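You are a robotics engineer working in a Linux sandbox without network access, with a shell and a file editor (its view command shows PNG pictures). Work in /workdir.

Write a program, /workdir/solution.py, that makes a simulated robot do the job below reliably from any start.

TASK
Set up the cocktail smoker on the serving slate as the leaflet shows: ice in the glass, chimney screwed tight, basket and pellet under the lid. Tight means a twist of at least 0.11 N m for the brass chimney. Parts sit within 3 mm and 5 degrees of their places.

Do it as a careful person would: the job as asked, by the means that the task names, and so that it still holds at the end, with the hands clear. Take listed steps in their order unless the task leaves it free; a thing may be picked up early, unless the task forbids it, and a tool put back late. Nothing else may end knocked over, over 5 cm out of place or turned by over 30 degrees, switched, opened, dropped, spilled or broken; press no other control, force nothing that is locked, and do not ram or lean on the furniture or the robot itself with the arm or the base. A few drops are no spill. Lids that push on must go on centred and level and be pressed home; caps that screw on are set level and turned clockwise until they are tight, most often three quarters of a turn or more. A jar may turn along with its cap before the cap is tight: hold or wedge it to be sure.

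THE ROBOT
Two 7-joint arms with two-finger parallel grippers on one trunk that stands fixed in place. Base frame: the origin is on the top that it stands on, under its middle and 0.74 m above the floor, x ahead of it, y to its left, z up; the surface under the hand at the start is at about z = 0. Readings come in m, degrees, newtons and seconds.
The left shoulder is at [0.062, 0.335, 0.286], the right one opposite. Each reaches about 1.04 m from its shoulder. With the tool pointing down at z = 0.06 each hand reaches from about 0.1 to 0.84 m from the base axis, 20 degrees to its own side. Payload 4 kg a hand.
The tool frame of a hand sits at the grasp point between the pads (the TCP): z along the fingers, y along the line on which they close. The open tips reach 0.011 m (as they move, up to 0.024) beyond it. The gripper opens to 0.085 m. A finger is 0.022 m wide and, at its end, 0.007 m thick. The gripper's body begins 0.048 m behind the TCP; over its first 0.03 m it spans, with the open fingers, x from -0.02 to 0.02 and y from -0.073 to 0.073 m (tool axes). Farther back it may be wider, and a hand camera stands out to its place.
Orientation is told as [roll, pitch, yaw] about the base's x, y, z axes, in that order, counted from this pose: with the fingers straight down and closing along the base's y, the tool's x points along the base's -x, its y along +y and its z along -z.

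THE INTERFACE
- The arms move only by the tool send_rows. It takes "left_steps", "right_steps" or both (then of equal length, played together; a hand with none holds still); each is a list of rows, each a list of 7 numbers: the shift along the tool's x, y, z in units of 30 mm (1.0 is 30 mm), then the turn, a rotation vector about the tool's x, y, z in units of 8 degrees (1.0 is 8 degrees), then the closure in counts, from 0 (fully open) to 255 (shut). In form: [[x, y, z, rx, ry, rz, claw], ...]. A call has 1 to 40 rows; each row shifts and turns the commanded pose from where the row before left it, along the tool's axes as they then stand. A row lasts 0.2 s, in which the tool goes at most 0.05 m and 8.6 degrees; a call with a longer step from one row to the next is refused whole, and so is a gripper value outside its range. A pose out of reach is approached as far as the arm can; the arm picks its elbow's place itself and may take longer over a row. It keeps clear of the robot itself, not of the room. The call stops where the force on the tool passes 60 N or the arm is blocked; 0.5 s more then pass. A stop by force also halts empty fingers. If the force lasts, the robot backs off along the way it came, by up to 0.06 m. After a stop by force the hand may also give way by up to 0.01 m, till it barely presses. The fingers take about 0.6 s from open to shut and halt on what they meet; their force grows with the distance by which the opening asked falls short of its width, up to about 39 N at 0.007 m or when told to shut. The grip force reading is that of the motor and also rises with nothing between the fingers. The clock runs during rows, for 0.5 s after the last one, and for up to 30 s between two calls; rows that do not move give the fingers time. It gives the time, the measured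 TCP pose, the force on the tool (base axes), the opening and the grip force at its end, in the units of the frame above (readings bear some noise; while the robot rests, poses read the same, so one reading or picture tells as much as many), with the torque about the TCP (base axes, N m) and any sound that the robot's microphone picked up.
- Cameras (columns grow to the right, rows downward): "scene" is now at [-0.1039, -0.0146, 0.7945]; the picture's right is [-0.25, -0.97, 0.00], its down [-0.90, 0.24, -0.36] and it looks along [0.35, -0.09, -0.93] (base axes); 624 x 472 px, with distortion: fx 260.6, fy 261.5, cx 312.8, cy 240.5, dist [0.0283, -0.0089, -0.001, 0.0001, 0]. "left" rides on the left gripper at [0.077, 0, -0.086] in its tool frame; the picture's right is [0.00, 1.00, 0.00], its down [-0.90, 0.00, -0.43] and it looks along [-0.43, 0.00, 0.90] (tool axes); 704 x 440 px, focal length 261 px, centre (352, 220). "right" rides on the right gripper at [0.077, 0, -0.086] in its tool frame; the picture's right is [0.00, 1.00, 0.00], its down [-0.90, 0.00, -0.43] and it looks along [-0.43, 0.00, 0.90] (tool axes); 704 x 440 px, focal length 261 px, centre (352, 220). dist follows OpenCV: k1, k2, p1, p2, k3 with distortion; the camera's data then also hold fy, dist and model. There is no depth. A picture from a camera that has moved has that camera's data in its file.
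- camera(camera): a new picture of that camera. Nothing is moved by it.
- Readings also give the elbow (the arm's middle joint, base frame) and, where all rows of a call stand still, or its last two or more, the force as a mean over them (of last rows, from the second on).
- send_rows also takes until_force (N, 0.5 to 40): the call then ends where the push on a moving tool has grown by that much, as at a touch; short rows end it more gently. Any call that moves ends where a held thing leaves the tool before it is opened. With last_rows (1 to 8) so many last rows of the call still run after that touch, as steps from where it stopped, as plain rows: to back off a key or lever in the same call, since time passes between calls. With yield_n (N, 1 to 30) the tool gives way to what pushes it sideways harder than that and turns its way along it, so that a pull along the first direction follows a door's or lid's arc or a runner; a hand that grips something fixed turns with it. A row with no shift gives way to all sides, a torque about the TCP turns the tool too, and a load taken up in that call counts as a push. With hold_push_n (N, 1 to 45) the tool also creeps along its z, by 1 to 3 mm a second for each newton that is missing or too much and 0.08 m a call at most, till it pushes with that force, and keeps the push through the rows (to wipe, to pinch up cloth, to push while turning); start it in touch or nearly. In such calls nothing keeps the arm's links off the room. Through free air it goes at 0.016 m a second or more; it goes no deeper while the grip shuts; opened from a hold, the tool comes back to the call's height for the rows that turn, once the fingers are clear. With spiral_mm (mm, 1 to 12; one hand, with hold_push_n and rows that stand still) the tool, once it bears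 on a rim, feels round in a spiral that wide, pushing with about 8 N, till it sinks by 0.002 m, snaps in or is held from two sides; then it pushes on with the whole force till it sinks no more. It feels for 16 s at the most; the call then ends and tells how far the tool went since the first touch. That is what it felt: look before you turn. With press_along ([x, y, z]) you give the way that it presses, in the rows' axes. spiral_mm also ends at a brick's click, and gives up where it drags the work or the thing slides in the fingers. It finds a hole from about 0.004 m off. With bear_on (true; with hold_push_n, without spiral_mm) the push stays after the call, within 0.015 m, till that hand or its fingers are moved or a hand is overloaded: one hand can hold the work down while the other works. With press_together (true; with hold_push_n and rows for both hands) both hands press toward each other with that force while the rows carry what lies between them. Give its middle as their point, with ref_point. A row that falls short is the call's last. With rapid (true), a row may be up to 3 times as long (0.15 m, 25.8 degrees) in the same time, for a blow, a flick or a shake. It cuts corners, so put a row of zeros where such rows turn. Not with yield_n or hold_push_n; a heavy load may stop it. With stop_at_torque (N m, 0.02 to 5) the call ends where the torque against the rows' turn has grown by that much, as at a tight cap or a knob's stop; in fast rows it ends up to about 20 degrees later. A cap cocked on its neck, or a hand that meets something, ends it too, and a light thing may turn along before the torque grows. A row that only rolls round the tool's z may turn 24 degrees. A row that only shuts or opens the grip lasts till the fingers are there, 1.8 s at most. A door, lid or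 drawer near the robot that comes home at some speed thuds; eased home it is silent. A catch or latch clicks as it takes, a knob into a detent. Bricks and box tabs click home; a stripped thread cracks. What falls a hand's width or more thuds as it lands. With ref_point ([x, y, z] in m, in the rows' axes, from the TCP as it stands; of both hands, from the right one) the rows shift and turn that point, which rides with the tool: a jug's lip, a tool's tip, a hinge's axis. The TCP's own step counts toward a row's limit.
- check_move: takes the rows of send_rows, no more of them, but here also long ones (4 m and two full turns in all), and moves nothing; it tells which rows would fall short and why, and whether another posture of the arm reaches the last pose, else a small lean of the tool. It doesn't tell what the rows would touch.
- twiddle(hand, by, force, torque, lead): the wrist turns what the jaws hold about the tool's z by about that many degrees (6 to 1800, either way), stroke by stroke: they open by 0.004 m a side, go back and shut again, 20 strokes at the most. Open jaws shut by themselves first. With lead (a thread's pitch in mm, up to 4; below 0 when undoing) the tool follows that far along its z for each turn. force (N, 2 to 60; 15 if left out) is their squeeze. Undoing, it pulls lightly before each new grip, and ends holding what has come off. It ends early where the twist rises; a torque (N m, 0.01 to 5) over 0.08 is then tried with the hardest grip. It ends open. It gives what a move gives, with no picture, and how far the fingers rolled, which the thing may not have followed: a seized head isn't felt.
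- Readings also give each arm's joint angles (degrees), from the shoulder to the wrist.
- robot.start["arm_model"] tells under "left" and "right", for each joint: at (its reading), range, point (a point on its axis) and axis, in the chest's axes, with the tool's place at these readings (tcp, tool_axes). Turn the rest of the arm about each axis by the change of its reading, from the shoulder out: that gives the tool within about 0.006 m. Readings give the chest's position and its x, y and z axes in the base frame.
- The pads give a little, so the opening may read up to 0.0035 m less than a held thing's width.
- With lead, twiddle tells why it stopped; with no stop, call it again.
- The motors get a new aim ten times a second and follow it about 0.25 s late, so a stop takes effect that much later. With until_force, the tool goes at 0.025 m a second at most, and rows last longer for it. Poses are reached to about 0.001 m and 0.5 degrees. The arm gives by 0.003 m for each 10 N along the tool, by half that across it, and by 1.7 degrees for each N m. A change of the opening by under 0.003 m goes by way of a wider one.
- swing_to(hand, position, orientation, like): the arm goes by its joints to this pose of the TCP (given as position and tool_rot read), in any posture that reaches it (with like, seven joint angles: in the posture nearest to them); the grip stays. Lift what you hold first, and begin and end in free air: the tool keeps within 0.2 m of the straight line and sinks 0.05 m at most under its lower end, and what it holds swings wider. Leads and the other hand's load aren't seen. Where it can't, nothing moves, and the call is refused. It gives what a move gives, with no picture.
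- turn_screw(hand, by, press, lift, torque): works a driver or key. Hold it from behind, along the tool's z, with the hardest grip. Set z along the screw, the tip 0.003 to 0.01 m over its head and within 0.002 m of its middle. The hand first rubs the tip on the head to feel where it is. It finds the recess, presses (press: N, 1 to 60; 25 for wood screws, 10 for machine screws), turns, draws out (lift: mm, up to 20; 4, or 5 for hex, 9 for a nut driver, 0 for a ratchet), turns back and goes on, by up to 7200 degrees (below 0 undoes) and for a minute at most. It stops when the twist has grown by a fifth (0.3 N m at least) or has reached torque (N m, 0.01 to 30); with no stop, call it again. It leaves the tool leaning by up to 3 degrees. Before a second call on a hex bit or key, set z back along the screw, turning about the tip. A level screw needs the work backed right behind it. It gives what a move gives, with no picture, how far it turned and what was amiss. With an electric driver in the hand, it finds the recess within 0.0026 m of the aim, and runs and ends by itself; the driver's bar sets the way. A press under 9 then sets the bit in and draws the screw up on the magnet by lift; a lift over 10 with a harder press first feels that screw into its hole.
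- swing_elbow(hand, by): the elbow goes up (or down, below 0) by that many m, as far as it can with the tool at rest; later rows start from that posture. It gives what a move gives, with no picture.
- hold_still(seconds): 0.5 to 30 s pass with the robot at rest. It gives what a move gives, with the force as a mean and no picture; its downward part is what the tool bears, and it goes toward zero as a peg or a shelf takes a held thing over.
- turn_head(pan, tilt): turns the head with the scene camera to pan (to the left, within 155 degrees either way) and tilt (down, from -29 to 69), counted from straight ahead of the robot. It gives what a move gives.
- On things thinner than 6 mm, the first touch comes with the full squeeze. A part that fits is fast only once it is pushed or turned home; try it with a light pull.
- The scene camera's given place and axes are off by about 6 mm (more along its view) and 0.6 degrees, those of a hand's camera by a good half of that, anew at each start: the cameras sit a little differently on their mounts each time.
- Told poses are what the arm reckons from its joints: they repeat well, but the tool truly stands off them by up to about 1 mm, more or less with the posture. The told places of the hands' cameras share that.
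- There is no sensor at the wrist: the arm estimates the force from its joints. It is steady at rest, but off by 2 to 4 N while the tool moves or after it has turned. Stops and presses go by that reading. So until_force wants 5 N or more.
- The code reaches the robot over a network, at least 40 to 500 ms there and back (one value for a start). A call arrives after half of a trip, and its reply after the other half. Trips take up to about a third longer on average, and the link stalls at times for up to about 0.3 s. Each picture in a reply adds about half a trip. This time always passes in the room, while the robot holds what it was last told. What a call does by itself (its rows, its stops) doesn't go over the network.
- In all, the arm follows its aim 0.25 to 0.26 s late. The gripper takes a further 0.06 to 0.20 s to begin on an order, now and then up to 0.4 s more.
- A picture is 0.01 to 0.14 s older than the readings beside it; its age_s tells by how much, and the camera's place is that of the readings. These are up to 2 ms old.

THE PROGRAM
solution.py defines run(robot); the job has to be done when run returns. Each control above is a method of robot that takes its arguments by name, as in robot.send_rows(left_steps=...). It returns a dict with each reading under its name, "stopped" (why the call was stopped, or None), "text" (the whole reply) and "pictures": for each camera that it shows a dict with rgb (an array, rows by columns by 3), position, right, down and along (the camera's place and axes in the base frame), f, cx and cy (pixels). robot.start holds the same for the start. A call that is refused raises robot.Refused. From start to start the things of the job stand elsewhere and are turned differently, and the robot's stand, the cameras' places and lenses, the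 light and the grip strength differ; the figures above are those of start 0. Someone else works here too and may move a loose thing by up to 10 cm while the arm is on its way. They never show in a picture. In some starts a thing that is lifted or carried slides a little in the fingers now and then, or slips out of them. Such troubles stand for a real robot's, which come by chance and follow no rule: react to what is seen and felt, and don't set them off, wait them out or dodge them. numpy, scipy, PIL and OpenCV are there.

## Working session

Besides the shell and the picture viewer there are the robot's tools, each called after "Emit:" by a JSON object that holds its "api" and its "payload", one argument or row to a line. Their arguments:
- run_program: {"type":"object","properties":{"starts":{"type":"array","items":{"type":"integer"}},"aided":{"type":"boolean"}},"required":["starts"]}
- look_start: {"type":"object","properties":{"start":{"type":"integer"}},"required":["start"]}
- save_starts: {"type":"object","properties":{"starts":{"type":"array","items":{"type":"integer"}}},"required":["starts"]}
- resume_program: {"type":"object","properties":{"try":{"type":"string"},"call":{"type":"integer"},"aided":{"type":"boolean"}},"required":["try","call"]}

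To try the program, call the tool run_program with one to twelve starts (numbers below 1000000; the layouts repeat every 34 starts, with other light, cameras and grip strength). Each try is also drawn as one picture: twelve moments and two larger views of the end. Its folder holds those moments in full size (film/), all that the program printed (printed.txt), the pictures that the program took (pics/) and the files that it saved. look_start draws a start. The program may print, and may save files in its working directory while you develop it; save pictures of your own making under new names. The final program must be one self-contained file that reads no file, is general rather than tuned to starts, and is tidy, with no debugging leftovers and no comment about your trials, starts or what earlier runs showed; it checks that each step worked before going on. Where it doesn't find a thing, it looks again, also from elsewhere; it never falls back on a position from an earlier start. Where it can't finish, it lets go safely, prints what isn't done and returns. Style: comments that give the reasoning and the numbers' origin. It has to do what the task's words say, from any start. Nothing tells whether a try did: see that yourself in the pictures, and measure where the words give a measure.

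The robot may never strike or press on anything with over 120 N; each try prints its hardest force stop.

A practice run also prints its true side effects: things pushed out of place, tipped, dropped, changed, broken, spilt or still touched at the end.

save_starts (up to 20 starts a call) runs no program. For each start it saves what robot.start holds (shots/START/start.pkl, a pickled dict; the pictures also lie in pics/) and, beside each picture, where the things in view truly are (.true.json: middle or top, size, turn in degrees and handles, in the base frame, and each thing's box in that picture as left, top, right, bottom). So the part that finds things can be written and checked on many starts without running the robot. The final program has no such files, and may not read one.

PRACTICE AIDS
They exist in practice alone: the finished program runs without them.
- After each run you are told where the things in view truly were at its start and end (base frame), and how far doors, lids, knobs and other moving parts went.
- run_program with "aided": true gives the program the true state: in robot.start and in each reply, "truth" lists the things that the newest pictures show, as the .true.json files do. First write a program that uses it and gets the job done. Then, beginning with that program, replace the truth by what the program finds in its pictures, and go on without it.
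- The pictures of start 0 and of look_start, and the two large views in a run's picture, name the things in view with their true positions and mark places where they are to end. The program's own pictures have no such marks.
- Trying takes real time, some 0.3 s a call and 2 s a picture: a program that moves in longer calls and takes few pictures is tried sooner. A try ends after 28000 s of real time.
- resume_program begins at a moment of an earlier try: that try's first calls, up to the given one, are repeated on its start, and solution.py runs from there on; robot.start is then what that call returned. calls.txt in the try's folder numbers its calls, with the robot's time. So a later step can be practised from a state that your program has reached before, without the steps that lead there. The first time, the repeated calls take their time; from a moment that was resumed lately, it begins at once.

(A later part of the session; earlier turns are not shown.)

```bash
cd /workdir; ls; ls runs | tail -20; for s in 1 2 3 5 6 10 13 15 18 20 24 28 44; do f=runs/016_start$s/printed.txt; [ -f $f ] && echo "== $s" && grep -E "SLID|MOVED|LOST|SETBACK|NO |BUMP|STOP" $f; done
```

```text
dev
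pics
runs
shots
solution.py
src
start0
008_start0
009_start0
010_start0
011_start0
012_start0
013_start10
014_start10
015_start10
016_start1
016_start13
016_start15
016_start18
016_start2
016_start20
016_start24
016_start28
016_start3
016_start44
016_start5
016_start6
== 1
MOVED smoke top [0.425, 0.045, 0.018] -90.0 [0.396, -0.013, 0.018] -90.0 0
MOVED rim seal [0.271, -0.037, 0.095] 80.0 [0.271, -0.037, 0.091] 81.0 0
== 2
MOVED rim seal [0.349, -0.125, 0.095] -53.0 [0.349, -0.125, 0.091] -53.0 0
== 3
SLID [-0.0002  0.0001  0.0042] 0
MOVED rim seal [0.278, -0.124, 0.095] 104.0 [0.279, -0.125, 0.091] 103.0 0
== 5
NO left [-30. -10.] [113. -10.] left hand would fall short: row 11, 12, 13, 14 (row 11: the arm would meet the other arm; short by 0.059 m and 34.0 degrees; another posture of the arm reaches 
NO left [-45. -10.] [113. -10.] left hand would fall short: row 11, 12, 13, 14 (row 11: the arm would meet the other arm; short by 0.045 m and 30.0 degrees; another posture of the arm reaches 
NO left [-60.  -5.] [113.  -5.] left hand would fall short: row 11, 12, 13, 14 (row 11: the arm would meet the other arm; short by 0.035 m and 24.0 degrees; another posture of the arm reaches 
NO left [-45.  -5.] [113.  -5.] left hand would fall short: row 11, 12, 13, 14 (row 11: the arm would meet the other arm; short by 0.049 m and 32.0 degrees; another posture of the arm reaches 
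SLID [ 0.0021  0.0006 -0.0006] 0
== 6
SLID [-0.0004  0.0008  0.0053] 0
MOVED mesh basket [0.145, -0.299, 0.012] -86.0 [0.146, -0.306, 0.012] -96.0 0
LOST carry l 204.8 [ 0.1229 -0.2261  0.1882] [225.  -5.] w 0.0 elb 0.6211 ([0.165, -0.28, 0.014], 126.0, 180) ['stopped in row 7 (left hand): the held thing left the tool; the commanded pose is now the measured one']
SETBACK lost
== 13
SLID [-0.0009 -0.0023 -0.0003] 1
== 15
MOVED rim seal [0.308, -0.061, 0.095] -77.0 [0.308, -0.061, 0.091] -79.0 0
== 18
SLID [ 0.0012 -0.0002  0.0027] 0
== 20
MOVED rim seal [0.309, -0.047, 0.095] -91.0 [0.309, -0.047, 0.091] -91.0 0
LOST lift l 247.5 [ 0.3837 -0.2555  0.0675] [120.   0.] w 0.0261 elb 0.4768 ([0.379, -0.258, 0.014], 75.0, 0) []
SETBACK lost
LOST lift l 268.7 [ 0.3792 -0.258   0.0682] [120.   0.] w 0.0 elb 0.477 ([0.379, -0.261, 0.014], 78.0, 0) ['stopped in row 3 (left hand): the held thing left the tool; the commanded pose is now the measured one']
SETBACK lost
NO left [150.   0.] [120.   0.] left hand would fall short: row 5, 6, 7, 8, 9, 10, 11 (row 5: the arm would meet the other arm; short by 0.005 m and 1.0 degrees; another posture of the arm rea
NO left [165.   0.] [120.   0.] left hand would fall short: row 5, 6, 7, 8, 9, 10, 11 (row 5: the arm would meet the other arm; short by 0.005 m and 0.0 degrees; another posture of the arm rea
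NO left [180.   0.] [120.   0.] left hand would fall short: row 5, 6, 7, 8, 9, 10, 11 (row 5: the arm would meet the other arm; short by 0.005 m and 0.0 degrees; another posture of the arm rea
NO left [195.   0.] [120.   0.] left hand would fall short: row 5, 6, 7, 8, 9, 10, 11 (row 5: the arm would meet the other arm; short by 0.005 m and 0.0 degrees; another posture of the arm rea
NO left [210.   0.] [120.   0.] left hand would fall short: row 5, 6, 7, 8, 9, 10, 11 (row 5: the arm would meet the other arm; short by 0.005 m and 0.0 degrees; another posture of the arm rea
NO left [225.   0.] [120.   0.] left hand would fall short: row 5, 6, 7, 8, 9, 10, 11 (row 5: the arm would meet the other arm; short by 0.005 m and 0.0 degrees; another posture of the arm rea
NO left [135.   0.] [120.   0.] left hand would fall short: row 5, 6, 7, 8, 9, 10, 11 (row 5: the arm would meet the other arm; short by 0.005 m and 1.0 degrees; another posture of the arm rea
NO left [180.  -5.] [120.  -5.] left hand would fall short: row 6, 7, 8, 9, 10, 11 (row 6: the arm would meet the other arm; short by 0.038 m and 2.0 degrees; another posture of the arm reache
NO left [195.  -5.] [120.  -5.] left hand would fall short: row 6, 7, 8, 9, 10, 11 (row 6: the arm would meet the other arm; short by 0.034 m and 1.0 degrees; another posture of the arm reache
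NO left [165.  -5.] [120.  -5.] left hand would fall short: row 6, 7, 8, 9, 10, 11 (row 6: the arm would meet the other arm; short by 0.041 m and 4.0 degrees; another posture of the arm reache
NO left [210.  -5.] [120.  -5.] left hand would fall short: row 6, 7, 8, 9, 10, 11 (row 6: the arm would meet the other arm; short by 0.033 m and 2.0 degrees; another posture of the arm reache
NO left [150.  -5.] [120.  -5.] left hand would fall short: row 6, 7, 8, 9, 10, 11 (row 6: the arm would meet the other arm; short by 0.045 m and 7.0 degrees; another posture of the arm reache
NO left [225.  -5.] [120.  -5.] left hand would fall short: row 6, 7, 8, 9, 10, 11 (row 6: the arm would meet the other arm; short by 0.031 m and 3.0 degrees; another posture of the arm reache
NO left [135.  -5.] [120.  -5.] left hand would fall short: row 6, 7, 8, 9, 10, 11 (row 6: the arm would meet the other arm; short by 0.048 m and 10.0 degrees; another posture of the arm reach
NO left [240.  -5.] [120.  -5.] left hand would fall short: row 6, 7, 8, 9, 10, 11 (row 6: the arm would meet the other arm; short by 0.031 m and 5.0 degrees; another posture of the arm reache
NO left [240.   0.] [120.   0.] left hand would fall short: row 5, 6, 7, 8, 9, 10, 11 (row 5: the arm would meet the other arm; short by 0.005 m and 1.0 degrees; another posture of the arm rea
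NO left [195. -10.] [120. -10.] left hand would fall short: row 6, 7, 8, 9, 10, 11 (row 6: the arm would meet the other arm; short by 0.006 m and 0.0 degrees; another posture of the arm reache
NO left [210. -10.] [120. -10.] left hand would fall short: row 6, 7, 8, 9, 10, 11 (row 6: the arm would meet the other arm; short by 0.003 m and 0.0 degrees; another posture of the arm reache
NO left [180. -10.] [120. -10.] left hand would fall short: row 6, 7, 8, 9, 10, 11 (row 6: the arm would meet the other arm; short by 0.014 m and 1.0 degrees; another posture of the arm reache
NO left [225. -10.] [120. -10.] left hand would fall short: row 7, 8, 9, 10, 11 (row 7: the arm would meet the other arm; short by 0.048 m and 5.0 degrees; another posture of the arm reaches t
NO left [120.   0.] [120.   0.] left hand would fall short: row 5, 6, 7, 8, 9, 10, 11 (row 5: the arm would meet the other arm; short by 0.005 m and 1.0 degrees; another posture of the arm rea
NO left [240. -10.] [120. -10.] left hand would fall short: row 7, 8, 9, 10, 11 (row 7: the arm would meet the other arm; short by 0.049 m and 8.0 degrees; another posture of the arm reaches t
NO left [75.  0.] [120.   0.] left hand would fall short: row 5, 6, 7, 8, 9, 10, 11 (row 5: the arm would meet the other arm; short by 0.004 m and 2.0 degrees; another posture of the arm rea
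NO left [75. 15.] [120.  15.] left hand would fall short: row 7, 10, 11 (row 7: the arm would meet the other arm; short by 0.016 m and 7.0 degrees; another posture of the arm reaches the las
NO left [75. 10.] [120.  10.] left hand would fall short: row 7, 8, 9, 10, 11 (row 7: the arm would meet the other arm; short by 0.048 m and 20.0 degrees; another posture of the arm reaches 
NO left [75.  5.] [120.   5.] left hand would fall short: row 6, 7, 8, 9, 10, 11 (row 6: the arm would meet the other arm; short by 0.024 m and 10.0 degrees; another posture of the arm reach
NO left [135.   5.] [120.   5.] left hand would fall short: row 6, 7, 8, 9, 10, 11 (row 6: the arm would meet the other arm; short by 0.048 m and 10.0 degrees; another posture of the arm reach
NO left [195. -15.] [120. -15.] left hand would fall short: row 10 (row 10: the arm would meet the other arm; short by 0.019 m and 0.0 degrees; another posture of the arm reaches the last pose
NO left [210. -15.] [120. -15.] left hand would fall short: row 7, 10 (row 7: the arm would meet the other arm; short by 0.003 m and 0.0 degrees; another posture of the arm reaches the last po
NO left [225. -15.] [120. -15.] left hand would fall short: row 7, 10 (row 7: the arm would meet the other arm; short by 0.009 m and 1.0 degrees; another posture of the arm reaches the last po
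NO left [106.   0.] [120.   0.] left hand would fall short: row 10 (row 10: the arm would meet the other arm; short by 0.018 m and 0.0 degrees; another posture of the arm reaches the last pose
NO left [121.   0.] [120.   0.] left hand would fall short: row 10 (row 10: the arm would meet the other arm; short by 0.018 m and 0.0 degrees; another posture of the arm reaches the last pose
NO left [91.  0.] [120.   0.] left hand would fall short: row 10 (row 10: the arm would meet the other arm; short by 0.018 m and 0.0 degrees; another posture of the arm reaches the last pose
NO left [136.   0.] [120.   0.] left hand would fall short: row 10 (row 10: the arm would meet the other arm; short by 0.018 m and 0.0 degrees; another posture of the arm reaches the last pose
NO left [76.  0.] [120.   0.] left hand would fall short: row 10 (row 10: the arm would meet the other arm; short by 0.018 m and 0.0 degrees; another posture of the arm reaches the last pose
NO left [151.   0.] [120.   0.] left hand would fall short: row 10 (row 10: the arm would meet the other arm; short by 0.018 m and 0.0 degrees; another posture of the arm reaches the last pose
NO left [61.  0.] [120.   0.] left hand would fall short: row 10 (row 10: the arm would meet the other arm; short by 0.018 m and 0.0 degrees; another posture of the arm reaches the last pose
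NO left [166.   0.] [120.   0.] left hand would fall short: row 10 (row 10: the arm would meet the other arm; short by 0.018 m and 0.0 degrees; another posture of the arm reaches the last pose
NO left [46.  0.] [120.   0.] left hand would fall short: row 10 (row 10: the arm would meet the other arm; short by 0.018 m and 0.0 degrees; another posture of the arm reaches the last pose
NO left [181.   0.] [120.   0.] left hand would fall short: row 10 (row 10: the arm would meet the other arm; short by 0.018 m and 0.0 degrees; another posture of the arm reaches the last pose
NO left [31.  0.] [120.   0.] left hand would fall short: row 10 (row 10: the arm would meet the other arm; short by 0.018 m and 0.0 degrees; another posture of the arm reaches the last pose
NO left [196.   0.] [120.   0.] left hand would fall short: row 10 (row 10: the arm would meet the other arm; short by 0.018 m and 0.0 degrees; another posture of the arm reaches the last pose
NO left [16.  0.] [120.   0.] left hand would fall short: row 10 (row 10: the arm would meet the other arm; short by 0.018 m and 0.0 degrees; another posture of the arm reaches the last pose
NO left [211.   0.] [120.   0.] left hand would fall short: row 10 (row 10: the arm would meet the other arm; short by 0.018 m and 0.0 degrees; another posture of the arm reaches the last pose
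NO left [1. 0.] [120.   0.] left hand would fall short: row 10 (row 10: the arm would meet the other arm; short by 0.018 m and 0.0 degrees; another posture of the arm reaches the last pose
NO left [226.   0.] [120.   0.] left hand would fall short: row 10, 11 (row 10: the arm would meet the other arm; short by 0.018 m and 0.0 degrees; another posture of the arm reaches the last 
NO left [-14.   0.] [120.   0.] left hand would fall short: row 10, 11 (row 10: the arm would meet the other arm; short by 0.018 m and 0.0 degrees; another posture of the arm reaches the last 
NO left [241.   0.] [120.   0.] left hand would fall short: row 10, 11 (row 10: the arm would meet the other arm; short by 0.018 m and 0.0 degrees; another posture of the arm reaches the last 
LOST carry l 570.3 [ 0.1798 -0.0979  0.1771] [78. -0.] w 0.0 elb 0.611 ([0.142, -0.095, 0.054], -129.0, 0) ['stopped in row 16 (left hand): the held thing left the tool; the commanded pose is now the measured one']
SETBACK lost
== 24
LOST lift l 200.8 [0.4244 0.0447 0.0751] [120.   0.] w 0.0 elb 0.617 ([0.421, 0.042, 0.018], -97.0, 0) ['stopped in row 4 (left hand): the held thing left the tool; the commanded pose is now the measured one']
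SETBACK lost
== 28
MOVED rim seal [0.26, -0.198, 0.095] -106.0 [0.258, -0.198, 0.091] -106.0 0
MOVED smoke top [0.258, -0.197, 0.111] -40.0 [0.258, -0.197, 0.106] -40.0 0
NO left [107.  20.] [ 0. 20.] left hand would fall short: row 7 (row 7: joint 4 at its end (1 is at the shoulder); short by 0.008 m and 1.0 degrees; another posture of the arm reaches the la
LOST lift l 543.2 [ 0.2538 -0.4314  0.1419] [107.  20.] w 0.0 elb 0.4409 ([0.254, -0.434, 0.054], 106.0, 0) []
SETBACK lost
== 44
MOVED smoke top [0.234, -0.224, 0.11] -106.0 [0.234, -0.224, 0.106] -106.0 0
NO left [-66. -20.] [166. -20.] left hand would fall short: row 9, 11, 12, 13, 14 (row 9: the arm would meet the robot's body; short by 0.025 m and 0.0 degrees; another posture of the arm reac
NO left [-66. -25.] [181. -25.] left hand would fall short: row 9, 11, 12, 13, 14 (row 9: the arm would meet the robot's body; short by 0.098 m and 0.0 degrees; another posture of the arm reac
NO left [-66. -30.] [181. -30.] left hand would fall short: row 8, 11, 12, 13, 14 (row 8: the arm would meet the robot's body; short by 0.021 m and 0.0 degrees; another posture of the arm reac
NO left [-51. -30.] [181. -30.] left hand would fall short: row 8, 9, 10, 11, 12, 13, 14 (row 8: the arm would meet the robot's body; short by 0.144 m and 0.0 degrees; another posture of the a
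LOST carry r 483.2 [ 0.2244 -0.36    0.1764] [190. -25.] w 0.0 elb 0.6851 ([0.196, -0.434, 0.054], 25.0, 0) ['stopped in row 7 (right hand): the held thing left the tool; the commanded pose is now the measured one']
SETBACK lost
```

```bash
cd /workdir; cat src/a_head.py src/b_parts.py src/d_arm.py src/e_room.py
```

```text
"""Sets up the cocktail smoker on its serving slate, in the order of the leaflet.

Lengths are in metres, angles in degrees, forces in newtons.
"""
from dataclasses import dataclass

import cv2
import numpy as np
from scipy import ndimage
from scipy.spatial.transform import Rotation

UP = np.array([0.0, 0.0, 1.0])


class Setback(Exception):
    """A step went wrong in a way that another attempt may mend."""


def wrap(angle, period=360.0):
    return (angle + period / 2) % period - period / 2


def bearing(vector):
    return np.degrees(np.arctan2(vector[1], vector[0]))


def turn(axes, angles):
    return Rotation.from_euler(axes, angles, degrees=True).as_matrix()


def frame(origin, axes=np.eye(3)):
    result = np.eye(4)
    result[:3, :3], result[:3, 3] = axes, origin
    return result


def standing(x, y, z=0.0, yaw=0.0):
    return frame([x, y, z], turn("z", yaw))


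def carry(pose, points):
    """Points of a frame, told in the frame that it is given in."""
    return np.asarray(points) @ pose[:3, :3].T + pose[:3, 3]


# ---------------------------------------------------------------------------------------------
# The parts. A part's frame is at the middle of its foot with z along its axis. The sizes are
# measured on the kit itself.
# ---------------------------------------------------------------------------------------------

@dataclass(frozen=True)
class Part:
    name: str
    outline: tuple       # (radius, height) from the foot up
    width: float         # across the place where it is gripped
    grip: float          # height of the fingertips on it
    seat: float          # height of its foot over the table once it is in place
    period: float = 0.0  # the turn after which it looks the same again; 0 if it is round

    @property
    def height(self):
        return max(z for _, z in self.outline)

    @property
    def radius(self):
        return max(r for r, _ in self.outline)


def millimetres(*pairs):
    return tuple((r / 1000, z / 1000) for r, z in pairs)


GLASS = Part("rocks glass", millimetres((32, 0), (33.5, 84)), 0.0665, 0.060, 0.008)
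ICE = Part("ice block", millimetres((23, 0), (23, 36)), 0.036, 0.027, 0.022, 90.0)
SEAL = Part("rim seal", millimetres((30, 0), (30, 7), (34.5, 7), (34.5, 11)), 0.068, 0.006, 0.085)
TOP = Part("smoke top", millimetres((24.5, 0), (24.5, 8), (44, 8), (44, 17), (40, 20), (25.5, 20), (25.5, 36)), 0.051, 0.024, 0.088)
CHIMNEY = Part("brass chimney", millimetres((11.5, 0), (11.5, 10), (19, 10), (19, 28)), 0.0373, 0.015, 0.1185)
BASKET = Part("mesh basket", millimetres((13.5, 0), (13.5, 24)), 0.0267, 0.017, 0.128)
PELLET = Part("wood pellet", millimetres((10, 0), (10, 32)), 0.020, 0.025, 0.130)
LID = Part("snuffer lid", millimetres((25.5, 0), (25.5, 38), (21, 47), (7, 47), (7, 55), (11, 57), (11, 68), (9, 70)), 0.0217, 0.055, 0.124)
TORCH = Part("bar torch", millimetres((16.5, 0), (16.5, 74), (13, 80), (13, 106)), 0.026, 0.087, 0.008, 360.0)
STEPS = (GLASS, ICE, SEAL, TOP, CHIMNEY, BASKET, PELLET, LID, TORCH)
SLATE = Part("serving slate", millimetres((104, 0), (104, 18)), 0.0, 0.0, 0.0, 360.0)
SLATE_HALF = np.array([0.090, 0.0525])
GLASS_RECESS, TORCH_RECESS = -0.028, 0.058    # along the slate, from its middle


# ---------------------------------------------------------------------------------------------
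# The arms. A tool pose is [x, y, z, yaw, pitch]: the closing line always stays level, so the
# pads lie flat on an upright part however far the hand leans.
# ---------------------------------------------------------------------------------------------

FINGERS_DOWN = np.diag([-1.0, 1.0, -1.0])
FULL_OPENING = 0.0853
ROW_SHIFT, ROW_TURN = 0.030, 8.0                  # the units of a row
UPPER_ARM, FOREARM, HAND = 0.4208, 0.3144, 0.3095  # from arm_model; HAND is wrist to TCP
# Shoulder to wrist with the elbow bent by 141 and by 22 degrees, inside its range of 145 to 2.
NEAREST, FARTHEST = 0.265, 0.722
SHOULDERS = {"left": np.array([0.06, 0.33, 0.286]), "right": np.array([0.06, -0.33, 0.286])}


def tool_frame(pose):
    return frame(pose[:3], turn("yz", [pose[4], pose[3]]) @ FINGERS_DOWN)


def raised(pose, by):
    return pose + [0.0, 0.0, by, 0.0, 0.0]


def tip_reach(opening):
    """How far the tips stand beyond the TCP: they swing on links of 57 mm."""
    return np.sqrt(0.057 ** 2 - (opening / 2 - 0.0052) ** 2) - 0.0325


def hand_balls(opening):
    """The hand, its camera and the wrist as balls [x, y, z, radius] in the tool's frame."""
    tip, half = tip_reach(opening), opening / 2
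    knuckle = np.array([half + 0.024, tip - 0.050])
    hinge = np.array([0.052 + 0.14 * opening, -0.070])
    finger = [(x, half + 0.0035, tip - 0.003, 0.004) for x in (-0.008, 0.0, 0.008)]
    for x in (-0.006, 0.006):
        finger += [(x, half + 0.007, tip - back, 0.007) for back in (0.013, 0.023, 0.033)]
        finger += [(x * 1.4, half + 0.010, tip - 0.046, 0.011)]
        finger += [(x, *(knuckle + (hinge - knuckle) * k), 0.011) for k in (0, 0.33, 0.67, 1)]
    finger += [(0.077, 0.015, -0.095, 0.022), (0.055, 0.025, -0.155, 0.025)]
    trunk = [(0, 0, z, 0.039) for z in (-0.085, -0.11, -0.135)] + [(0.05, 0, -0.105, 0.025)]
    trunk += [(0, 0, z, 0.046) for z in np.arange(-0.17, -0.33, -0.03)]
    return np.vstack([finger, np.array(finger) * [1, -1, 1, 1], trunk])


class Arm:
    def __init__(self, robot, side):
        self.robot, self.side = robot, side
        self.shoulder = SHOULDERS[side]
        self.sense = 1.0 if side == "right" else -1.0   # the arms' roll joints are mirrored
        self.reply = robot.start
        self.claw = 0.0
        self.parked = False

    def read(self, name):
        return np.array(self.reply[f"{self.side}_{name}"])

    @property
    def opening(self):
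        return float(self.read("grip_width"))

    @property
    def frame(self):
        return frame(self.read("position"), turn("xyz", self.read("tool_rot")) @ FINGERS_DOWN)

    @property
    def pose(self):
        """The present pose; its yaw is counted on through the wrist's range, not wrapped."""
        _, pitch, yaw = self.read("tool_rot")
        pose = np.array([*self.read("position"), yaw, pitch])
        wound = self.middle_yaw(pose) + self.sense * self.read("joint angles")[6]
        pose[3] = wound + wrap(yaw - wound)
        return pose

    def wrist(self, pose):
        return pose[:3] - HAND * tool_frame(pose)[:3, 2] - self.shoulder

    def middle_yaw(self, pose):
        """The yaw with the last joint in the middle of its range: camera away from the arm."""
        return bearing(self.wrist(pose)) + 180.0

    def winding(self, pose):
        return wrap(pose[3] - self.middle_yaw(pose))

    def unwound(self, pose):
        """The same pose with the yaw that lies within the wrist's range."""
        return np.array([*pose[:3], self.middle_yaw(pose) + self.winding(pose), pose[4]])

    def shortfall(self, pose):
        """By how much the pose is out of reach; below 0, the room to spare."""
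        wrist = self.wrist(pose)
        span = np.linalg.norm(wrist)
        # Right over the shoulder the arm would have to spin round.
        return max(NEAREST - span, span - FARTHEST, 0.17 - np.hypot(*wrist[:2]))

    def send(self, rows, **options):
        rows = [[float(value) for value in row] for row in rows]
        for first in range(0, len(rows), 40):
            steps = {f"{self.side}_steps": rows[first:first + 40]}
            self.reply = self.robot.send_rows(**steps, **options)
            if self.reply["stopped"]:
                break
        return self.reply["stopped"]

    def rows(self, poses):
        rows, before = [], self.frame
        for pose in poses:
            after = tool_frame(pose)
            step = np.linalg.inv(before) @ after
            spin = Rotation.from_matrix(step[:3, :3]).as_rotvec(degrees=True)
            rows.append([*step[:3, 3] / ROW_SHIFT, *spin / ROW_TURN, self.claw])
            before = after
        return np.array(rows).tolist()

    def can_follow(self, poses):
        """The robot's own verdict, which also knows how far it keeps from itself."""
        self.verdict = self.robot.check_move(**{f"{self.side}_steps": self.rows(poses)})["text"]
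        return "fall short" not in self.verdict

    def move(self, *poses, pace=0.03, spin=7.0, **options):
        """Straight lines through the poses, by at most pace and spin in a row."""
        path, before = [], self.pose
        for pose in poses:
            change = pose - before
            rows = max(np.linalg.norm(change[:3]) / pace, np.hypot(*change[3:]) / spin, 1)
            path += list(np.linspace(before, pose, int(np.ceil(rows)) + 1)[1:])
            before = pose
        self.parked = False
        return self.send(self.rows(path), **options)

    def near(self, pose):
        """The pose with its yaw counted as the present one is."""
        yaw = self.pose[3]
        return np.array([*pose[:3], yaw + wrap(pose[3] - yaw), pose[4]])

    def settle(self, pose, pace=0.015, within=0.0004):
        """A move ends up to 1 mm off, but the readings show it: make up the rest."""
        for _ in range(4):
            stopped = self.move(self.near(pose), pace=pace)
            if stopped:
                raise Setback(stopped)
            miss = np.linalg.norm((self.pose - pose)[:3] * [1, 1, 0.5])
            if miss < within:
                return
        if miss > 0.003:
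            raise Setback(f"the {self.side} hand falls {miss * 1000:.0f} mm short")

    def grip(self, opening):
        self.claw = float(np.clip(255 * (1 - opening / FULL_OPENING), 0, 255))
        self.send([[0, 0, 0, 0, 0, 0, self.claw]])

    def swing(self, pose):
        """Goes by the joints to a fingers-down pose, with the elbow straight up."""
        wrist = self.wrist(pose)
        span = np.linalg.norm(wrist)
        elbow = np.arccos((span ** 2 - UPPER_ARM ** 2 - FOREARM ** 2) / (2 * UPPER_ARM * FOREARM))
        rise = np.arccos((span ** 2 + UPPER_ARM ** 2 - FOREARM ** 2) / (2 * UPPER_ARM * span))
        lean, elbow = np.degrees([np.arccos(wrist[2] / span) - rise, elbow])
        joints = [self.sense * bearing(wrist), lean, 0, elbow, 0, 180 - lean - elbow,
                  self.sense * self.winding(pose)]
        self.reply = self.robot.swing_to(
            hand=self.side, position=[float(v) for v in pose[:3]],
            orientation=[0.0, 0.0, float(wrap(pose[3]))], like=[float(v) for v in joints])
        self.parked = False

    def park(self):
        """Out to its own side, clear of everything that the other arm reaches."""
        if not self.parked:
            here = self.pose
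            rest = self.unwound(np.array([0.22, -0.88 * self.sense, 0.28, 180 - 75 * self.sense, 0]))
            front = np.array([0.36, -0.40 * self.sense, 0.33, (here[3] + rest[3]) / 2, 0.0])
            self.move(raised(here, max(0.25 - here[2], 0.0)), front, rest, pace=0.045)
            self.parked = True


# ---------------------------------------------------------------------------------------------
# What is where, and ways for the hands among it.
# ---------------------------------------------------------------------------------------------

# The robot's own columns as (foot, head, radius): the head's stand and pole, the arms' bases.
COLUMNS = (((0, 0, 0), (0, 0, 0.03), 0.056), ((-0.09, 0, 0.08), (0.045, 0, 0.08), 0.038),
           ((0.015, 0, 0.12), (-0.2, 0, 0.7), 0.028),
           ((0.06, 0.33, 0), (0.06, 0.33, 0.18), 0.047), ((0.06, 0.33, 0.26), (0.06, 0.33, 0.6), 0.07),
           ((0.06, -0.33, 0), (0.06, -0.33, 0.18), 0.047), ((0.06, -0.33, 0.26), (0.06, -0.33, 0.6), 0.07))
LEANS = (0, 5, -5, 10, -10, 15, -15, 20, -20, 25, -25, 30, -30)


def part_balls(part):
    """A held part as rings of small balls in its own frame."""
    angles = np.radians(np.arange(0, 360, 30))
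    radii, heights = np.array(part.outline).T
    levels = list(part.outline) + [(np.interp(z, heights, radii), z)
                                   for z in np.arange(0.02, part.height, 0.02)]
    balls = [(r * np.cos(a), r * np.sin(a), z, 0.001) for r, z in levels for a in angles]
    return np.array(balls + [(0.026, 0, 0.098, 0.01)] * (part is TORCH))


def moved_balls(pose, balls):
    return np.column_stack([carry(pose, balls[:, :3]), balls[:, 3]])


def approach_opening(part):
    """8 mm to spare on each side: several times what the cameras are off by."""
    return min(part.width + 0.016, FULL_OPENING)


def grip_pose(part, place, yaw, pitch):
    """The tool pose that holds the upright part; a leaning finger's corner needs more height."""
    tips = place[:3, 3] + UP * (part.grip + 0.008 * abs(np.sin(np.radians(pitch))))
    pose = np.array([*tips, yaw, pitch])
    axis = tool_frame(pose)[:3, 2]
    pose[:3] -= tip_reach(part.width) * axis
    return pose


class Room:
    def __init__(self):
        self.at = {}            # part -> frame
        self.clutter = None     # distance to all else that stands about, as a function of points

    def clearance(self, balls, without=()):
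        """The least gap between the balls and the surroundings, the table apart."""
        points = balls[:, :3]
        gaps = self.clutter(points)
        for foot, head, radius in COLUMNS:
            along = np.subtract(head, foot)
            share = np.clip((points - foot) @ along / (along @ along), 0, 1)
            off = np.linalg.norm(points - foot - share[:, None] * along, axis=1)
            gaps = np.minimum(gaps, off - radius)
        for part, place in self.at.items():
            if part in without:
                continue
            local = carry(np.linalg.inv(place), points)
            if part is SLATE:
                beyond = np.maximum(np.abs(local) - [*SLATE_HALF, SLATE.height], 0)
                gaps = np.minimum(gaps, np.linalg.norm(beyond, axis=1))
                continue
            if part is TORCH:
                gaps = np.minimum(gaps, np.linalg.norm(local - [0.025, 0, 0.098], axis=1) - 0.012)
            out = np.hypot(local[:, 0], local[:, 1])
            for (r0, z0), (r1, z1) in zip(part.outline, part.outline[1:]):
                over = np.maximum(np.maximum(local[:, 2] - z1, z0 - local[:, 2]), 0)
                gaps = np.minimum(gaps, np.hypot(np.maximum(out - max(r0, r1), 0), over))
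        return float(np.min(gaps - balls[:, 3]))

    def stance_cost(self, arm, pose, opening, rise, without):
        """How poor a place the pose is to come straight down on, from that much higher."""
        shortfall = max(arm.shortfall(pose), arm.shortfall(raised(pose, rise)))
        winding = abs(arm.winding(pose))
        if shortfall > 0 or winding > 165:
            return np.inf
        balls = moved_balls(tool_frame(pose), hand_balls(opening))
        swept = np.vstack([balls + [0, 0, up, 0] for up in (0, 0.015, 0.03, 0.06, rise)])
        gap = self.clearance(swept, without)
        return (100 * max(0.02 - gap, 0) + 1500 * max(0.005 - gap, 0)
                + 20 * max(shortfall + 0.02, 0) + 0.6 * (winding / 150) ** 2 + abs(pose[4]) / 20)

    def grips(self, arms, part, target, without=()):
        """(cost, arm, pose to pick, pose to put) for taking the part to the target, best first."""
        source = self.at[part]
        twist = bearing(target[:, 0]) - bearing(source[:, 0])
        # The ice is held by two faces, the torch across its head, clear of nozzle and trigger.
        step = min(part.period, 180.0) or 15.0
        yaws = bearing(source[:, 0]) + np.arange(0, 360, step)
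        rise = max(0.11, target[2, 3] + 0.04)
        options = []
        for arm in arms:
            for pitch in LEANS:
                picks = [grip_pose(part, source, yaw, pitch) for yaw in yaws]
                puts = [grip_pose(part, target, yaw + twist, pitch) for yaw in yaws]
                put_costs = [self.stance_cost(arm, pose, part.width + 0.008, 0.07, (part, *without))
                             for pose in puts]
                for i, pick in enumerate(picks):
                    j = i if part is TORCH else np.argmin(put_costs)
                    cost = put_costs[j] + 0.15 * arm.parked
                    if cost < np.inf:
                        cost += self.stance_cost(arm, pick, approach_opening(part), rise, (part,))
                    if cost < np.inf:
                        options.append((cost, arm, arm.unwound(pick), arm.unwound(puts[j])))
        return sorted(options, key=lambda option: option[0])

    def way(self, arm, goal, balls, without=(), floor=0.0):
        """Poses that lead up, across and down to the goal, no higher than is needed."""
        start = arm.pose
        across = np.cross(UP, goal[:3] - start[:3])[:2]
        across /= max(np.linalg.norm(across), 1e-6)
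        shares = np.linspace(0, 1, 25)
        lowest = max(start[2], goal[2], floor)
        best, choice = np.inf, None
        for level in lowest + np.arange(0, 0.25, 0.02):
            for bulge in (0, 0.06, -0.06, 0.12, -0.12, 0.18, -0.18):
                cost = level - lowest + 0.3 * abs(bulge)
                if cost >= best:
                    continue
                path = start + shares[:, None] * (goal - start)
                path[:, :2] += bulge * np.sin(np.pi * shares)[:, None] * across
                path[:, 2] = level
                swept = np.vstack([moved_balls(tool_frame(pose), balls) for pose in path])
                gap = self.clearance(swept, without)
                cost += 6 * max(0.025 - gap, 0) + 100 * max(0.01 - gap, 0)
                cost += 30 * max(0, *(arm.shortfall(pose) for pose in path[::2]))
                if cost < best:
                    best, choice = cost, path
        return [*choice[::4], goal]
```

```bash
cd /workdir; cat dev/aided.py; cat dev/mont.py
```

```text
import pickle
class Job:
    def __init__(s,robot):
        s.robot=robot; s.arms=[Arm(robot,'right'),Arm(robot,'left')]; s.room=Room(); s.T={}; s.log=[]; s.done=[]
        s.take(robot.start)
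    def take(s,rep):
        s.seen=[]
        for t in rep['truth']:
            k=t['name']+(str(t['centre']) if t['name']=='thumb nut' else '')
            o=s.T.get(k)
            if o and np.linalg.norm(np.subtract(o['centre'],t['centre']))>.004 and k!=getattr(s,'held',None): print('MOVED',k,o['centre'],o['yaw'],t['centre'],t['yaw'],t['tilt'])
            s.T[k]=t; s.seen.append(k)
        for p in STEPS+(SLATE,):
            t=s.T[p.name]; c=np.array(t['centre']); a=np.radians(t['yaw'])
            if p is TORCH: c[:2]-=.0088*np.array([np.cos(a),np.sin(a)])
            s.room.at[p]=standing(c[0],c[1],c[2]-t['size'][2]/2,t['yaw'])
    def snap(s,arm,tag):
        cam=arm if isinstance(arm,str) else arm.side
        rep=s.robot.camera(camera=cam); s.take(rep); d=dict(rep['pictures'][cam])
        d['png']=cv2.imencode('.png',d.pop('rgb'))[1]; d.update(tag=tag,cam=cam,truth=dict(s.T),seen=s.seen,done=[p.name for p in s.done])
        if cam!='scene': d['read']={k:v for k,v in arm.reply.items() if k.startswith(cam+'_') or k=='time_s'}
        s.log.append(d)
    def say(s,arm,tag,part=None):
        t=s.T[part.name] if part else None
        ex=[l[:110] for l in arm.reply['text'].split('\n') if not l.startswith(('left_','right_','chest','head','time_s')) and 'joints allow' not in l and 'by as much as was asked' not in l]
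        print(tag,arm.side[0],arm.reply['time_s'],np.round(arm.pose[:3],4),np.round(arm.pose[3:]),'w',arm.opening,'elb',arm.read('elbow')[2],t and (t['centre'],t['yaw'],t['tilt']),ex)
    def clutter(s,P):
        g=np.full(len(P),1.)
        names=[p.name for p in STEPS+(SLATE,)]
        for t in s.T.values():
            if t['name'] in names: continue
            L=(P-t['centre'])@turn('z',t['yaw'])
            d=np.linalg.norm(np.maximum(np.abs(L)-np.array(t['size'])/2,0),axis=1)
            if 'leaflet' in t['name']: d=np.maximum(d,(t['centre'][0]-.0965+P[:,2]*.3-P[:,0])*.95)
            g=np.minimum(g,d)
        return g
    def use(s,arm):
        for a in s.arms:
            if a is not arm: a.park()
        if arm.parked:
            p=arm.pose; arm.move(arm.unwound(np.array([.36,-.36*arm.sense,.3,180,0])),pace=.045)
    def travel(s,arm,goal,floor=.15):
        st=arm.move(*s.room.way(arm,goal,hand_balls(arm.opening),floor=floor),pace=.045)
        if st: print('STOP',st)
    def survey(s):
        s.room.clutter=s.clutter
        R,L=s.arms
        for a in (L,R):
            a.move(raised(a.pose,.36-a.pose[2]))
            a.swing(np.array([.36,-.42*a.sense,.36,180,0]))
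        L.park()
        C=s.room.at[SLATE][:3,3]
        for a,views in ((R,[(.33,-.47,100),(.50,-.32,180),(.48,-.05,180),(.27,-.08,270),(.24,-.10,180)]),(L,[(.50,.17,180),(.30,.15,240),(.22,.08,180),(.2,-.15,90)])):
            s.use(a)
            for x,y,yaw in views:
                a.move(a.unwound(np.array([x,y,.33,yaw,0.])),pace=.045); s.snap(a,'survey'); s.say(a,'survey')
            d=C[:2]-a.shoulder[:2]; c=a.shoulder[:2]+d*np.clip(np.linalg.norm(d),.33,.6)/np.linalg.norm(d)
            for w in (-110,0,110):
                p=np.array([*c,.17,0,0]); p[3]=a.middle_yaw(p)+w
                a.move(p,pace=.045); s.snap(a,'calib'); s.say(a,'calib')
    def step(s,part):
        room=s.room
        def target(): return room.at[SLATE]@standing(TORCH_RECESS if part is TORCH else GLASS_RECESS,0,part.seat-room.at[SLATE][2,3],90)
        stack=(SLATE,*s.done)
        for k in range(3):
            for cost,arm,pick,put in room.grips(s.arms,part,target(),stack)[:30]:
                s.use(arm)
                w=room.way(arm,raised(pick,max(.15-pick[2],.05)),hand_balls(arm.opening),floor=.15)
                top=max(pick[2]+.06,put[2]+.06)
                if arm.can_follow([*w,pick,*np.linspace(raised(pick,top-pick[2]),raised(put,top-put[2]),4),put]): break
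                print('NO',arm.side,np.round(pick[3:]),np.round(put[3:]),arm.verdict[:160])
            print('PLAN',part.name,arm.side,round(cost,2),np.round(pick[3:]),np.round(put[3:]),'gap',round(room.clearance(moved_balls(tool_frame(pick),hand_balls(approach_opening(part))),(part,)),4))
            src=room.at[part].copy()
            s.use(arm); arm.grip(FULL_OPENING)
            s.travel(arm,raised(pick,max(.15-pick[2],.05))); s.snap(arm,part.name+':high')
            if np.linalg.norm(room.at[part][:2,3]-src[:2,3])>.004: continue
            arm.grip(approach_opening(part))
            hover=raised(pick,part.height-part.grip+.015)
            arm.settle(hover,pace=.03,within=.001); s.snap(arm,part.name+':hover')
            if np.linalg.norm(room.at[part][:2,3]-src[:2,3])<.004: break
        st=arm.move(pick,pace=.005,until_force=10)
        if st: s.say(arm,'BUMP',part)
        arm.settle(pick)
        s.held=part.name
        arm.grip(0); s.snap(arm,part.name+':gripped'); s.say(arm,'gripped',part)
        hold=np.linalg.inv(arm.frame)@room.at[part]
        st=arm.move(raised(pick,.03),pace=.01); s.take(arm.reply)
        if st or arm.opening<part.width-.004:
            s.snap(arm,part.name+':lost'); s.say(arm,'LOST lift',part); raise Setback('lost')
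        rim={GLASS:.018,ICE:.092,SEAL:.092,TOP:.096,CHIMNEY:.124,BASKET:.142,PELLET:.152,LID:.162,TORCH:.018}[part]
        over=raised(put,rim-part.seat+.012)
        balls=np.vstack([hand_balls(part.width),moved_balls(hold,part_balls(part))])
        st=arm.move(*room.way(arm,raised(over,.015),balls,(part,))); s.take(arm.reply)
        if st or arm.opening<part.width-.004:
            s.snap(arm,part.name+':lost'); s.say(arm,'LOST carry',part); raise Setback('lost')
        s.snap(arm,part.name+':over')
        h2=np.linalg.inv(arm.frame)@room.at[part]
        slid=(h2-hold)[:3,3]
        if np.linalg.norm(slid)>.0022 or s.T[part.name]['tilt']>1: print('SLID',np.round(slid,4),s.T[part.name]['tilt'])
        put[:3]=target()[:3,3]-tool_frame(put)[:3,:3]@h2[:3,3]
        arm.settle(raised(put,rim-part.seat+.004)); s.snap(arm,part.name+':near')
        if part is ICE:
            put[2]=.092-.003+tip_reach(.036); arm.move(put,pace=.003,until_force=7)
        else:
            arm.move(raised(put,-.004),pace=.002,until_force=7)
        s.snap(arm,part.name+':seated'); s.say(arm,f'seated {1000*(arm.pose[2]-put[2]):.1f}',part)
        arm.grip(part.width+(.005 if part is ICE else .008))
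        arm.move(raised(arm.pose,part.height-part.grip+.015),pace=.01)
        if part is TORCH: arm.move(raised(arm.pose,.08))
        arm.grip(FULL_OPENING)
        s.done.append(part); s.snap(arm,part.name+':done'); s.say(arm,'done',part)
        if part is CHIMNEY: s.screw()
        s.held=None
    def screw(s):
        c=carry(s.room.at[SLATE],[GLASS_RECESS,0,0])
        pose=grip_pose(CHIMNEY,standing(c[0],c[1],.116),0,0)
        arm=min(s.arms,key=lambda a:max(a.shortfall(pose),-.05)+.01*a.parked)
        s.use(arm); pose[3]=arm.middle_yaw(pose)+90
        s.travel(arm,raised(pose,.04)); s.snap(arm,'screw:before')
        arm.grip(.05); total=0; out=[]
        for by in [180]*5+[150,20,20,20,10]:
            arm.move(pose,spin=20) if total else None
            arm.settle(pose); arm.grip(0); y0=arm.pose[3]
            n=max(5,int(np.ceil(by/15)))
            arm.send([[0,0,0,0,0,0,255]]*4+[[0,0,0,0,0,by/n/8,255]]*n,hold_push_n=12 if by>90 else 20)
            total+=y0-arm.pose[3]; m=arm.read('moment')[2]; z=arm.pose[2]; s.take(arm.reply)
            arm.grip(.05); tw=m-arm.read('moment')[2]
            out.append((int(total),round(float(tw),2),int(wrap(s.T[CHIMNEY.name]['yaw']-s.T[TOP.name]['yaw'])),int(s.T[GLASS.name]['yaw'])))
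            arm.move(raised(arm.pose,.006))
            if tw>.16 and total>1000: break
            arm.send([[0,0,0,0,0,-(pose[3]-arm.pose[3])/9/8,arm.claw]]*9)
        print('screw',out)
        arm.move(raised(arm.pose,.03)); arm.grip(FULL_OPENING); s.snap(arm,'screw:after'); s.say(arm,'screwed',CHIMNEY)
def run(robot):
    j=Job(robot)
    try:
        j.survey()
        for part in STEPS:
            for k in range(3):
                try: j.step(part); break
                except Setback as e:
                    print('SETBACK',e); j.held=None
                    for a in j.arms:
                        if not a.parked: a.grip(FULL_OPENING); a.move(raised(a.pose,.06)); j.snap(a,part.name+':after')
                    print(j.T[part.name])
                    if j.T[part.name]['tilt']>10 and part is not ICE: return
        for a in j.arms: a.park()
        j.snap('scene','end')
    finally:
        pickle.dump(j.log,open('log.pkl','wb'))
        print(' '*2500)
import pickle,cv2,numpy as np,sys
def load(f): return pickle.load(open(f,'rb'))
def mont(ims,n,out='dev/v.png'):
    ims=list(ims); ims+=[ims[0]*0]*(-len(ims)%n)
    cv2.imwrite(out,np.vstack([np.hstack(ims[i:i+n]) for i in range(0,len(ims),n)]))
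def proj(p,X):
    d=X-p['position']; z=d@p['along']
    return np.stack([p['cx']+p['f']*(d@p['right'])/z,p['cy']+p['f']*(d@p['down'])/z],-1)
def rect(p,c,ex,ey,w,h,res):
    u=(np.arange(int(w/res))*res-w/2);v=(np.arange(int(h/res))*res-h/2)
    X=np.array(c)+u[None,:,None]*np.array(ex)-v[:,None,None]*np.array(ey)
    m=proj(p,X).astype(np.float32)-0.5
    return cv2.remap(p['rgb'][:,:,::-1].copy(),m[...,0],m[...,1],cv2.INTER_CUBIC)
def grid(im,res,step=0.01):
    h,w=im.shape[:2]; o=im.copy()
    for k in range(-30,31):
        x=int(w/2+k*step/res);y=int(h/2-k*step/res)
        cv2.line(o,(x,0),(x,h),(0,255,0),1);cv2.line(o,(0,y),(w,y),(0,255,0),1)
    o=cv2.addWeighted(im,.8,o,.2,0)
    for k in range(-30,31):
        x=int(w/2+k*step/res);y=int(h/2-k*step/res)
        cv2.putText(o,str(int(round(k*step*1000))),(x-8,12),0,.35,(0,255,255));cv2.putText(o,str(int(round(k*step*1000))),(0,y+4),0,.35,(0,255,255))
    return o
def logs(f):
    L=load(f)
    for d in L: d['rgb']=cv2.imdecode(d['png'],1)
    return L
```

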